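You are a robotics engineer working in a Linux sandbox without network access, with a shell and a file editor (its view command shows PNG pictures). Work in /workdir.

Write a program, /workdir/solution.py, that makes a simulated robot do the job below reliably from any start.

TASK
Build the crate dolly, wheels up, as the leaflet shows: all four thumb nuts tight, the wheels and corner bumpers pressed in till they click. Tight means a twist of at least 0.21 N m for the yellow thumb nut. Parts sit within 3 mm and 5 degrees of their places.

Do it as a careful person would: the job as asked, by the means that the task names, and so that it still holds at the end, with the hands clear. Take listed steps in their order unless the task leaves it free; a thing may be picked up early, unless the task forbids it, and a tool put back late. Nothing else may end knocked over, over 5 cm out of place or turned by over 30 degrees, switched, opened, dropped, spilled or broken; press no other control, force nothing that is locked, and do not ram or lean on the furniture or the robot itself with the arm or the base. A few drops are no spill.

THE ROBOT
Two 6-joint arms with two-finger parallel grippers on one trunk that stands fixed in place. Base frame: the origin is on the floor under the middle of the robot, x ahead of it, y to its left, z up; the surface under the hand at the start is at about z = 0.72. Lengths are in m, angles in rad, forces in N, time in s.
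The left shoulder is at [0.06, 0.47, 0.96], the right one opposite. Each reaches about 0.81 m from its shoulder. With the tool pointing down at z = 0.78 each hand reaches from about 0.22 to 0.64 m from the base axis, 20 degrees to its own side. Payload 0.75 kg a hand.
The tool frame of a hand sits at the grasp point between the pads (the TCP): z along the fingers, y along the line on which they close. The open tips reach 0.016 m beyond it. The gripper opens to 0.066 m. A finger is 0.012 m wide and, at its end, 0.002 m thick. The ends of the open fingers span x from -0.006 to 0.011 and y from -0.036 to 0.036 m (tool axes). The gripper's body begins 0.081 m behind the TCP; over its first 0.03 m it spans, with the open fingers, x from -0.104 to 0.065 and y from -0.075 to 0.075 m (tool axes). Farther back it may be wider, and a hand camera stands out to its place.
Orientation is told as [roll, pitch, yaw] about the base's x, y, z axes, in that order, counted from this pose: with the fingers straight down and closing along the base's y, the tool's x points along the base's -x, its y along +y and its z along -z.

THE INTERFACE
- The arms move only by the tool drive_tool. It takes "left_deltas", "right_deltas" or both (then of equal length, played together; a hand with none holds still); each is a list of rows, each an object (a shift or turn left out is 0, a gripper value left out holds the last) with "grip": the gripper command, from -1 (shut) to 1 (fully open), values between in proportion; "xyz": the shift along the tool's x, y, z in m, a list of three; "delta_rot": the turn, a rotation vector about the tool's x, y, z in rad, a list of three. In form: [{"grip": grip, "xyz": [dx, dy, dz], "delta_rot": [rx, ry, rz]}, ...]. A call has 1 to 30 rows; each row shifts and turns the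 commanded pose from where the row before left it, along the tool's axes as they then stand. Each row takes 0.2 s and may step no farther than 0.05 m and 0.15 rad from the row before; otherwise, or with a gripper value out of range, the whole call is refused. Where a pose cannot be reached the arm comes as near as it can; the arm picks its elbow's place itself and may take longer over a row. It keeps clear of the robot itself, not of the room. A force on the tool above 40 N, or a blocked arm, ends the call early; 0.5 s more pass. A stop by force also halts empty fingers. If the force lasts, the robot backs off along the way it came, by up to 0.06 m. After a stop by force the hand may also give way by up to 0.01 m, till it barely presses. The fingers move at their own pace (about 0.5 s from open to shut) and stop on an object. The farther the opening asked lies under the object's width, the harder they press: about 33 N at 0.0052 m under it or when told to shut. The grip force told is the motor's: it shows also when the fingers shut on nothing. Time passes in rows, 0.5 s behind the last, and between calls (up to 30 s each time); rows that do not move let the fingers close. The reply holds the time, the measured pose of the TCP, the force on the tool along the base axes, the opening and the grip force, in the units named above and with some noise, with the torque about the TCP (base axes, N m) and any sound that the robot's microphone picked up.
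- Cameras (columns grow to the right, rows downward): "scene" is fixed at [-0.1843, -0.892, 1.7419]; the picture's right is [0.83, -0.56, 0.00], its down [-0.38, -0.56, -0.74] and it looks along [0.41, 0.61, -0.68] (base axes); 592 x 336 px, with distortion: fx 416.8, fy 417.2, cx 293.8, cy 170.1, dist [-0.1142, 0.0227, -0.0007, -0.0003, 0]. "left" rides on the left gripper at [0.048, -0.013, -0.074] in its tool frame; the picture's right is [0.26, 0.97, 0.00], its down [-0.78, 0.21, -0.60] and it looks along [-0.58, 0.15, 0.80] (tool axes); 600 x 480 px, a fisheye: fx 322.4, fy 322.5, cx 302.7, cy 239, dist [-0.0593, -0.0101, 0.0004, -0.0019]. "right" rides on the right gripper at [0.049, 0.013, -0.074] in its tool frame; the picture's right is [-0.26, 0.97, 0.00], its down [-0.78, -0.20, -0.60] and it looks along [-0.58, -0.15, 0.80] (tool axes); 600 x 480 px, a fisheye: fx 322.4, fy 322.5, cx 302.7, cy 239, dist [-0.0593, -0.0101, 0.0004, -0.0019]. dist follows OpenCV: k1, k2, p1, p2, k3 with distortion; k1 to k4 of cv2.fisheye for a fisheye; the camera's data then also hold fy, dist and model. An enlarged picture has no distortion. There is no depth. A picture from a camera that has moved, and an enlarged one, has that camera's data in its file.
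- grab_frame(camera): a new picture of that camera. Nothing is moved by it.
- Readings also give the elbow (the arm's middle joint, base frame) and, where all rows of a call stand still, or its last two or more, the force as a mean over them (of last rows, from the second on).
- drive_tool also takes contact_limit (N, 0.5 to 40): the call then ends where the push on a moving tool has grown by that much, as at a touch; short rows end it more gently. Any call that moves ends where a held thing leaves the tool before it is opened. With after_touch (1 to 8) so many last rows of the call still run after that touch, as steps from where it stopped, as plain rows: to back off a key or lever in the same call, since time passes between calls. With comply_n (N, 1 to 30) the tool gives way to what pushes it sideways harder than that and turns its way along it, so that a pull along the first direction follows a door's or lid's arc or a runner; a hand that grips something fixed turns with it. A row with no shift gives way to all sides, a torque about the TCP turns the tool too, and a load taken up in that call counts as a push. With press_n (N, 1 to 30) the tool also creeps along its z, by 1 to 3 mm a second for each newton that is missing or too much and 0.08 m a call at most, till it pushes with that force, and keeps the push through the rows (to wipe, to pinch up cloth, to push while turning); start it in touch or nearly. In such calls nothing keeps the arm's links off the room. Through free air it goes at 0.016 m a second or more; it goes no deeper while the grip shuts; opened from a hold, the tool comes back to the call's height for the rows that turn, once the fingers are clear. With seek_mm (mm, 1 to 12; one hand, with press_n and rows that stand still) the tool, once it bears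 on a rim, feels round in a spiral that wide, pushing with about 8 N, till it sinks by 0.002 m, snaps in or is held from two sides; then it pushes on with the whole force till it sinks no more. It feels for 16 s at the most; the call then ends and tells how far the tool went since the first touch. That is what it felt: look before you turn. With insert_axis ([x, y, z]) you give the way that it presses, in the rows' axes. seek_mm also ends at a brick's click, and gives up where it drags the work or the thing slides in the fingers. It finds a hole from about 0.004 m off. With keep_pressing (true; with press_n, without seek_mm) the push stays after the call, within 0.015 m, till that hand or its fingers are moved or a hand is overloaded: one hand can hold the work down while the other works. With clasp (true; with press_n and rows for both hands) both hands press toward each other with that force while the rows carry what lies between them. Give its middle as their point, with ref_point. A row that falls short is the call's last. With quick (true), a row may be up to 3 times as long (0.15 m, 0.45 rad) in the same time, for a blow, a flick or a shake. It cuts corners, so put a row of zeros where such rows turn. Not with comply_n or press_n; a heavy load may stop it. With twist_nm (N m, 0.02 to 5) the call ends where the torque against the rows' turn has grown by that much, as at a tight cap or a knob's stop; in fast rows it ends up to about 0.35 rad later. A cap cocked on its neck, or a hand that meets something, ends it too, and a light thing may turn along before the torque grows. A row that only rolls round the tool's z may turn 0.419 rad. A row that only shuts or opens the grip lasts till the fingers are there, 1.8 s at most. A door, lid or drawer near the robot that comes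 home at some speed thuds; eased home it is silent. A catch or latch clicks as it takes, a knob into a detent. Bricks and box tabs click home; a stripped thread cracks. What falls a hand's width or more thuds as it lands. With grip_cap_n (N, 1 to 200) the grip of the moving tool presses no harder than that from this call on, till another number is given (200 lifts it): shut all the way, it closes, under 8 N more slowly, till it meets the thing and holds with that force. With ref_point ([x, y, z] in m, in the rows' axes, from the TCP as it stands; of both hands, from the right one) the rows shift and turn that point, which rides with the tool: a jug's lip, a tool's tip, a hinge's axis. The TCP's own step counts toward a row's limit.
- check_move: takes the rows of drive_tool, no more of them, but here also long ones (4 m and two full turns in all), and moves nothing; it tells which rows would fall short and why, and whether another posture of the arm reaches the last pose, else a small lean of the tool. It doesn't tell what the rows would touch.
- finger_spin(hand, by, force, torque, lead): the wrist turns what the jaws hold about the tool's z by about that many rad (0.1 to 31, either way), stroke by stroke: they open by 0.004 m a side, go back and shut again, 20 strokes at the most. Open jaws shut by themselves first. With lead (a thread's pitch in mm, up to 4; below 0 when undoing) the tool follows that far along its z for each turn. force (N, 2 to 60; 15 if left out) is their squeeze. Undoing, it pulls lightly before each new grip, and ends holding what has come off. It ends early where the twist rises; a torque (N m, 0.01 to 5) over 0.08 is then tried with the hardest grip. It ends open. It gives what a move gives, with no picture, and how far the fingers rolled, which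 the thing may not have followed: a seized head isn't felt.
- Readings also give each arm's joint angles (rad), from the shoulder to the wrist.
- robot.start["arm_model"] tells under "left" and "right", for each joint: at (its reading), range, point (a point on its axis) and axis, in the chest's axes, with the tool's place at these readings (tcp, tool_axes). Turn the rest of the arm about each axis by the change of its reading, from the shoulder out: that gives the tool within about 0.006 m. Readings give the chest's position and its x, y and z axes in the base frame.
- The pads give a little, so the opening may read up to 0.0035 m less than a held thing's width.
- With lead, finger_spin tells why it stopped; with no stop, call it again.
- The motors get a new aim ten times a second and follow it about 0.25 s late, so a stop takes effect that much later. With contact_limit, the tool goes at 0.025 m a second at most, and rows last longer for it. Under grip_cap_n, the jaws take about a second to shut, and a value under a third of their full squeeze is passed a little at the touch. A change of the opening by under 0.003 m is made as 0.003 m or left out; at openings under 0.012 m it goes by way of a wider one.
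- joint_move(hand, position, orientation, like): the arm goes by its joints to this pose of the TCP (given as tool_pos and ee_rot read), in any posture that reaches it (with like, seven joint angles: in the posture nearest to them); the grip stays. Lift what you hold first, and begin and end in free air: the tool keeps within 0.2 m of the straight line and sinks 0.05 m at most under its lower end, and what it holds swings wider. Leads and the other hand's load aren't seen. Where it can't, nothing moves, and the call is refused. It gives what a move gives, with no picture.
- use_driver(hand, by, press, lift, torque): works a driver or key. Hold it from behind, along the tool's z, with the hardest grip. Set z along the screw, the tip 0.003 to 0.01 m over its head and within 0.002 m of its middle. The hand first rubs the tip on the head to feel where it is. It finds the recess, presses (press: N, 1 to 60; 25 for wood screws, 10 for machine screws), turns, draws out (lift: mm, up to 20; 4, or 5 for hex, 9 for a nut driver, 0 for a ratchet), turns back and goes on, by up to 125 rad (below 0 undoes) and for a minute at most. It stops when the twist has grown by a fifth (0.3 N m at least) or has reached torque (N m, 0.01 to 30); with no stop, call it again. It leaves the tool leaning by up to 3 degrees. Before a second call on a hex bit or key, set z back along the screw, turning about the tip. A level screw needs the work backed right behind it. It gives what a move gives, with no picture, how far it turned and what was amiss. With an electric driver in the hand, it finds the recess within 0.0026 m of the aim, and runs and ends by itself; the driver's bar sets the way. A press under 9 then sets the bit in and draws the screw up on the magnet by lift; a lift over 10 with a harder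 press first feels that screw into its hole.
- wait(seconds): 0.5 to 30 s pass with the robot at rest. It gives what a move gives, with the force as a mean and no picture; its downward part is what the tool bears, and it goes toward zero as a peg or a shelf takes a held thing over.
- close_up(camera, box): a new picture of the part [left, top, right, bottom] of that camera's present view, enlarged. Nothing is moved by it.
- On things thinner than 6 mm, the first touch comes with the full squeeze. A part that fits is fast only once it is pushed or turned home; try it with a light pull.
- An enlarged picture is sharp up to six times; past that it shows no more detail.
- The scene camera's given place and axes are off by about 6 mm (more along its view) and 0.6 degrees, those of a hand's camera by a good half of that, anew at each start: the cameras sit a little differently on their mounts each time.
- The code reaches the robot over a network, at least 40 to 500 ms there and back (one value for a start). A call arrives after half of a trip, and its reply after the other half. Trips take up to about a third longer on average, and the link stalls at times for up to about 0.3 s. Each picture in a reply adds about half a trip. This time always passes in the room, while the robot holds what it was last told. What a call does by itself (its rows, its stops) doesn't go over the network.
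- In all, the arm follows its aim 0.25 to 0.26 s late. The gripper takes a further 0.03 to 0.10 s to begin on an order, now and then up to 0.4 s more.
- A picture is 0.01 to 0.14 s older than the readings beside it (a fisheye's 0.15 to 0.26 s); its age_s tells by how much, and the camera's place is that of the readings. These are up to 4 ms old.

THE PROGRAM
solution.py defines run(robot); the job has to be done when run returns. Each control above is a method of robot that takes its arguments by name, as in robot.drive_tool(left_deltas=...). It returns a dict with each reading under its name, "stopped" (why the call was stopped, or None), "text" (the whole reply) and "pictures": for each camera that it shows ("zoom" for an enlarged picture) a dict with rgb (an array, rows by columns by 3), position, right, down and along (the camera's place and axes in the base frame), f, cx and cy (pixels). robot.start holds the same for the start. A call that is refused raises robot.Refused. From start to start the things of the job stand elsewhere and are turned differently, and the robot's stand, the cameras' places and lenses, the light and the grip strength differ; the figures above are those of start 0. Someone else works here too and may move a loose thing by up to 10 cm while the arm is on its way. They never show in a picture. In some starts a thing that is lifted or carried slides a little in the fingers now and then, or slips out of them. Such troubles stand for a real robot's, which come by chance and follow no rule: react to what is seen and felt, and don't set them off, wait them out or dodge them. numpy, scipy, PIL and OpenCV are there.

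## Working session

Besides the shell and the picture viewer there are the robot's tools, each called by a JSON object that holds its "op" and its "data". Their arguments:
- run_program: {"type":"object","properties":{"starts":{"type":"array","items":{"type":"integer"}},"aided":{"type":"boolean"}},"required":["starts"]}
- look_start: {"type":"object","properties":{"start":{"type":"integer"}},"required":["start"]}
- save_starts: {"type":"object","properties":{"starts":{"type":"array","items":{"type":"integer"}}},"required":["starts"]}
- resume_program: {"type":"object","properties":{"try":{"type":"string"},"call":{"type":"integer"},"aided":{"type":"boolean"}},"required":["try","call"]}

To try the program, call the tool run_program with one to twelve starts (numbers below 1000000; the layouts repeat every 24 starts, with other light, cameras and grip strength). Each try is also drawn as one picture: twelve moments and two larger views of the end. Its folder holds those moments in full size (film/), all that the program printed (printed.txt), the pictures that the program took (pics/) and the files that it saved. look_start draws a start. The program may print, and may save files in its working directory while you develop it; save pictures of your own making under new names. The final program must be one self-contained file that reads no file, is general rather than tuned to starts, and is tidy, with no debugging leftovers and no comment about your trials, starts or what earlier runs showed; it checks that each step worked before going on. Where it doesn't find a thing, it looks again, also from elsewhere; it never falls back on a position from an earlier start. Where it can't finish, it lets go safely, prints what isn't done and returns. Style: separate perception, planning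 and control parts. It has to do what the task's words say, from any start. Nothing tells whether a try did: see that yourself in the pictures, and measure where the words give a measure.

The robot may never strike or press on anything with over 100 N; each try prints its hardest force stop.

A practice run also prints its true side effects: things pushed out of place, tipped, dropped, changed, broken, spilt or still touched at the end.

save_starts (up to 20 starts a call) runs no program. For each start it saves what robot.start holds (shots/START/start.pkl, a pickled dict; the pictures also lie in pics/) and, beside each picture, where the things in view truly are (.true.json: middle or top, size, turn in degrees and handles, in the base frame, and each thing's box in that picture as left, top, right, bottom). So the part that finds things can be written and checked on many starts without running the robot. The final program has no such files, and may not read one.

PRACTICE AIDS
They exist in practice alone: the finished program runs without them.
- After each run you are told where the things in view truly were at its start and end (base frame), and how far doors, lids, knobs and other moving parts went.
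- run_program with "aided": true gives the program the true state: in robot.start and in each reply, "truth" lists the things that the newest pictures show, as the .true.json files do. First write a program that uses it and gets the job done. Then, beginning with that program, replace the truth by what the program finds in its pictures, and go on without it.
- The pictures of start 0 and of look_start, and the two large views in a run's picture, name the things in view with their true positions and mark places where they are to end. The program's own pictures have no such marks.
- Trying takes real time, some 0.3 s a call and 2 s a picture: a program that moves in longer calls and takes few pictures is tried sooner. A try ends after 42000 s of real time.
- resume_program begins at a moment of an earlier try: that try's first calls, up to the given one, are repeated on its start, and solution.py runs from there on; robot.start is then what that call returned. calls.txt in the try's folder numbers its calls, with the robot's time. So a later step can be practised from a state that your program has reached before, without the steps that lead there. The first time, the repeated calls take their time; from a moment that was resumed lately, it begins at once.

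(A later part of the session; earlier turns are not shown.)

```bash
cd /workdir; awk '$1>=715 && $1<=797' runs/022_start71/x.txt | grep -v "anchor" | cut -c1-150 | head -70; cat tmp/t_held3.py; cat tmp/t_ov.py
```

```text
716   refit nut 0.55 79 [-1.2 -0.3 -1.4 -0.  19.2 -0.5]
720   lined up [ 0.   0.1 -0.1  0.6 -1.8  4. ]
721   lower 9.50 lag 3.43 [ 0.9 -0.4  9.4]
722   lower 4.50 lag 8.38 [ 1.   0.5 16.9]
723   refit nut 0.60 79 [-0.6 -0.2 -0.8 -3.7 25.3 -0.6]
723   down [ 1.9 12.2 28.4] [ 1.   0.5 16.9]
723   MISS 2 offset [ 0.  -0.6  0. ] drift [ 0.8 -0.4  0. ] landing [ 0.7 -1.8 12.2]
725   refit nut 0.59 77 [-0.7 -0.2 -1.  -0.6 16.7 -0.4]
726   lined up [-0.1 -0.4  0.3 -0.8 -5.7  1.6]
727   lower 9.50 lag 1.74 [-0.5  2.   6.5]
728   lower 4.50 lag 6.68 [-6.7  8.6 13.2]
729   refit nut 0.68 76 [-0.2 -0.1 -0.3 -1.2 10.2 -0.4]
729   down [ 1.8 10.9 14.4] [-6.7  8.6 13.2]
729   MISS 3 offset [0.4 0.5 0. ] drift [ 1.  -0.9  0. ] landing [ 1.3  1.2 10.9]
731   refit nut 0.62 73 [ 0.2  0.   0.2  1.5 -8.4 -0.1]
732   lined up [ 0.1  0.2 -1.6 -1.7  3.8 -2. ]
733   lower 9.50 lag 1.50 [ 2.2 -2.3  9.1]
734   lower 4.50 lag 6.46 [ 0.6 -0.4 15.4]
735   refit nut 0.64 75 [-0.1  0.   0.   0.3 19.7 -0.7]
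735   down [ 1.4 11.1 21.5] [ 0.6 -0.4 15.4]
735   MISS 4 offset [-0.8 -0.1  0. ] drift [ 1.3 -0.7  0. ] landing [ 1.2 -0.9 11.1]
737   refit nut 0.63 74 [ 0.   0.   0.1  1.1  0.2 -0.3]
743   lined up [ 1.2  0.3  0.7  0.4 -3.2  1.7]
744   lower 9.50 lag 1.57 [-0.6  1.4  8. ]
745   lower 4.50 lag 6.73 [-1.   0.3 13. ]
746   refit nut 0.65 72 [-0.1 -0.1 -0.2 -1.8  3.4 -0.2]
746   down [ 2.9 11.  10.1] [-1.   0.3 13. ]
746   MISS 5 offset [ 0.8 -0.5  0. ] drift [ 1.5 -1.   0. ] landing [ 2.6 -1.1 11. ]
748   refit nut 0.67 74 [ 0.   0.1  0.1  2.8  3.5 -0.2]
754   lined up [-0.7 -0.4  0.3  0.4  1.5 -6.9]
755   lower 9.50 lag 1.10 [-3.3  3.8  6.7]
756   lower 4.50 lag 5.85 [-1.4  2.3 12.5]
757   refit nut 0.66 73 [ 0.2  0.1  0.3  2.  -2.8 -0.1]
757   down [ 0.5 11.3 10.9] [-1.4  2.3 12.5]
757   MISS 6 offset [-0.3  0.9  0. ] drift [ 1.5 -1.2  0. ] landing [ 0.1  0.5 11.3]
759   refit nut 0.66 74 [-0.2 -0.1 -0.3  0.1  3.4 -0.2]
761   lined up [ 0.3 -0.5  0.  -1.6  0.4  1.9]
762   lower 9.50 lag 1.27 [ 1.6 -0.3  6.6]
763   lower 4.50 lag 6.32 [-1.4  2.4 14. ]
764   refit nut 0.69 72 [ 0.1  0.1  0.2  1.2 -3.7 -0. ]
764   down [ 1.3 11.1  9.6] [-1.4  2.4 14. ]
764   MISS 7 offset [-0.5 -0.9  0. ] drift [ 1.5 -1.4  0. ] landing [-0.2 -1.3 11.1]
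766   refit nut 0.63 74 [ 0.1  0.   0.1  2.  -2.1 -0.1]
772   lined up [-1.3  0.4 -1.3  5.5  2.5 -2. ]
773   lower 9.50 lag 1.87 [-3.4  4.5  6.1]
774   lower 4.50 lag 6.79 [-7.3 10.  15.8]
775   refit nut 0.61 80 [-0.1 -0.  -0.1  0.2  3.  -0. ]
775   down [ 1.6 11.1  8. ] [-7.3 10.  15.8]
775   MISS 8 offset [1.1 0.4 0. ] drift [ 1.5 -1.5  0. ] landing [ 0.9  1.4 11.1]
777   refit nut 0.61 72 [ 0.1  0.   0.1 -1.3 -0.2 -0.1]
777   lined up [-0.3 -0.2 -0.9 -1.6 -4.8  3.8]
778   lower 9.50 lag 1.56 [0.2 1.2 9.1]
779   lower 4.50 lag 6.52 [ 0.8 -0.9 15.2]
780   refit nut 0.63 80 [-0.1 -0.  -0.1 -1.5  6.9 -0.3]
780   down [ 1.1 11.   9.7] [ 0.8 -0.9 15.2]
780   MISS 9 offset [-1.1  0.5  0. ] drift [ 1.4 -1.1  0. ] landing [-1.1  0.2 11. ]
782   refit nut 0.61 74 [ 0.1 -0.   0.1 -0.2 -3.4 -0.3]
785   lined up [ 0.1 -0.1  0.8  1.7  0.3 -1.2]
786   lower 9.50 lag 1.56 [ 1.8 -1.7  7.8]
787   lower 4.50 lag 6.61 [-1.7  3.5 14.7]
788   refit nut 0.59 78 [-0.1  0.  -0.1  0.9  3.6 -0.2]
788   down [ 1.6 11.1  9.7] [-1.7  3.5 14.7]
788   MISS 10 offset [ 0.5 -1.1  0. ] drift [ 1.4 -1.2  0. ] landing [ 1.4 -0.8 11.1]
790   refit nut 0.63 73 [ 0.1 -0.   0.2 -0.2 -5.7  0.2]
794   lined up [-0.3  0.2 -0.1  0.8  0.5 -0.2]
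795   lower 9.50 lag 1.41 [ 1.5 -0.6  9.8]
796   lower 4.50 lag 6.47 [-0.2  0.8 15.3]
797   refit nut 0.61 79 [-0.1 -0.  -0.1 -1.6 10.2 -0.4]
797   down [ 1.7 10.9 12.7] [-0.2  0.8 15.3]
797   MISS 11 offset [0.4 1.3 0. ] drift [ 1.5 -1.1  0. ] landing [ 1.5  0.9 10.9]
from t_held2 import *
E=[e for e in D if e['k']==0]; V=[view_of(e) for e in E]
for a,give,c in [(18,1,1),(18,1.5,1),(18.2,1.2,1),(18.4,1.5,1),(18.2,1.2,1.04),(18.2,1.2,.97),(18.4,2,1),(18.6,2,1)]:
    R=[fit(e,v,shape(a,(e['width']*1000+give)/2,c)) for e,v in zip(E,V)]
    T=np.array([r[1] for r in R]); print(a,give,c,'support %.2f'%np.mean([r[0].support for r in R]),'mean',T.mean(0),'sd',T.std(0))
for a,b,c in [(18,16.1,1),(18.2,16.3,1),(18.4,16.4,1),(18.2,16.3,1.03)]:
    sh=shape(a,b,c); R=[fit(e,v,sh) for e,v in zip(E,V)]
    T=np.array([r[1] for r in R]); print(a,b,c,'support %.2f'%np.mean([r[0].support for r in R]),'mean',T.mean(0),'sd',T.std(0))
sh=shape(18.2,16.3,1)
for e,v in zip(E,V):
    f,t=fit(e,v,sh); print(e['run'][-2:],e['n'],e['grip'],'%.1f %.0f %.2f'%(e['width']*1000,e['squeeze'],f.support),t)
from off import *
import re
ims=[]
for a in sys.argv[1:]:
    run,c=a.split(':'); c=int(c); job,v=at(run,c)
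    l=[l for l in open(f'/workdir/runs/{run}/x.txt') if l.startswith(f'{c} ') and 'OVERTURNED' in l][0]
    p=np.array([float(x) for x in re.search(r'\[(.*?)\]',l).group(1).split()])*MM
    x,y=v.project(p+(0,0,.01*(1 if l.split()[-1][0]!='-' else -1))).astype(int)
    im=cv2.copyMakeBorder(v.rgb[:,:,::-1],70,70,70,70,0)[y:y+140,x:x+140]
    im=(255*(im/255.)**0.6).astype(np.uint8)
    im=cv2.resize(im,(375,375),interpolation=cv2.INTER_CUBIC); cv2.putText(im,a[-7:],(10,30),0,1,(0,255,255),2); ims.append(im)
while len(ims)%4: ims.append(ims[0]*0)
cv2.imwrite('a.png',np.vstack([np.hstack(ims[k:k+4]) for k in range(0,len(ims),4)]))
```

```bash
cd /workdir; awk '$1>=690 && $1<=716' runs/022_start71/x.txt | cut -c1-150; cat tmp/t_o.py; cd tmp; python3 t_o.py 150,100,450,400 022_start71:704 022_start71:706 022_start71:716 022_start71:729
```

```text
694   at grip [ 0.3 -0.1  0.9 -0.3  0.3  0.2]
695   gripped 28.10 32.80
697 go left 14 [355.5  60.4 822.7] lean 2 q [-9.2  6.9 13.4 -0.8 11.5 21.3] miss [ 1.3  2.   0.   4.  -0.2  5.1]
698   anchor deck 0.46 1056 [ 2.5 -0.1 -0.3 -2.1 -4.7  2.3] 
698   refit nut 0.42 84 [ -0.6   0.2  -0.   11.2 -26.8   0. ]
698   refit nut 0.41 85 [ -1.1  -0.4  -1.2   2.6 -41.8  -0.3]
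698   refit nut 0.42 77 [ -1.3  -0.4  -1.5 -17.3 182.   -0.9]
698   refit nut 0.19 74 [-0.5 -0.1 -1.9 -1.7 32.5  0.3]
698   refit nut 0.16 81 [  2.3   0.4  -1.7   0.5 -18.   -0.6]
698   refit nut 0.17 76 [ -6.5  -0.2   4.2   2.4 -37.8  -1.2]
698   refit nut 0.17 101 [  1.   -0.    0.2   0.5 -30.2  -2.5]
698   refit nut 0.37 79 [ -1.    0.3  -0.8   2.1 -19.8   0.9]
698   refit nut 0.34 84 [ -2.    0.4  -1.    3.3 -20.5   1.3]
698   refit nut 0.36 83 [ -2.3   0.1  -0.4   4.  -30.3   0.3]
698   refit nut 0.26 82 [ -1.6  -0.3   0.4   1.6 -19.6  -2.5]
698   refit nut 0.21 74 [ -1.5   0.1   0.8   5.6 -81.4   3.5]
700   anchor deck 0.55 1032 [ 0.4  0.5 -0.5 -4.7 12.5  3.6] doubt 2
700   refit nut 0.49 87 [ -0.2  -0.3  -0.7   1.4 -11.9  -0.4]
703   lined up [-0.1  0.4 -1.  -0.2 -4.1 -2.5]
704   lower 9.50 lag 5.18 [-0.7 -0.2 11.6]
705   anchor deck 0.56 1048 [ 0.5 -0.2  0.   1.9  0.9  2.1] 
705   refit nut 0.50 85 [-0.3 -0.2 -0.4 -0.6 -6.6 -0.1]
705   down [ 1.1 14.   4.3] [-0.7 -0.2 11.6]
705   MISS 0 offset [0. 0. 0.] drift [-0. -0. -0.] landing [ 0.5 -0.9 14. ]
707   anchor deck 0.58 1081 [ 0.3 -0.   0.3 -1.7  3.2  0.8] 
707   refit nut 0.48 87 [-0.2 -0.1 -0.3 -0.6 11.9 -0.3]
712   lined up [ 0.2 -0.1  0.8 -2.9 -2.5 -0.4]
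713   lower 9.50 lag 4.61 [-1.3  0.9 10.5]
714   anchor deck 0.57 1047 [ 0.3  0.2 -0.3  0.5  1.5  1.3] 
714   refit nut 0.56 83 [-0.  -0.  -0.  -0.8 -2.3 -0.1]
714   down [ 1.1 14.3  3.6] [-1.3  0.9 10.5]
714   MISS 1 offset [-0.3  0.3  0. ] drift [ 0.2 -0.4  0. ] landing [ 1.1  0.1 14.3]
716   anchor deck 0.58 1075 [-0.   0.   0.  -2.1  3.1  0.5] 
716   refit nut 0.55 79 [-1.2 -0.3 -1.4 -0.  19.2 -0.5]
import sys,glob,cv2,numpy as np
ims=[]; box=[int(v) for v in sys.argv[1].split(',')]
for a in sys.argv[2:]:
    run,c=a.split(':'); f=sorted(glob.glob(f'/workdir/runs/{run}/o{int(c):04d}_*.jpg'))[0]
    im=cv2.imread(f)[2*box[1]:2*box[3],2*box[0]:2*box[2]]
    im=cv2.resize(im,(500,500),interpolation=cv2.INTER_CUBIC); cv2.putText(im,a[-7:],(10,30),0,1,(0,0,255),2); ims.append(im)
while len(ims)%3: ims.append(ims[0]*0)
cv2.imwrite('a.png',np.vstack([np.hstack(ims[k:k+3]) for k in range(0,len(ims),3)]))Traceback (most recent call last):
  File "/workdir/tmp/t_o.py", line 4, in <module>
    run,c=a.split(':'); f=sorted(glob.glob(f'/workdir/runs/{run}/o{int(c):04d}_*.jpg'))[0]
                          ~~~~~~~~~~~~~~~~~~~~~~~~~~~~~~~~~~~~~~~~~~~~~~~~~~~~~~~~~~~~~^^^
IndexError: list index out of range
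```

```bash
cd /workdir/tmp; python3 t_o.py 200,130,440,370 022_start71:700 022_start71:705 022_start71:714 022_start71:716 022_start71:723 022_start71:729
```

```text
(no output)
```

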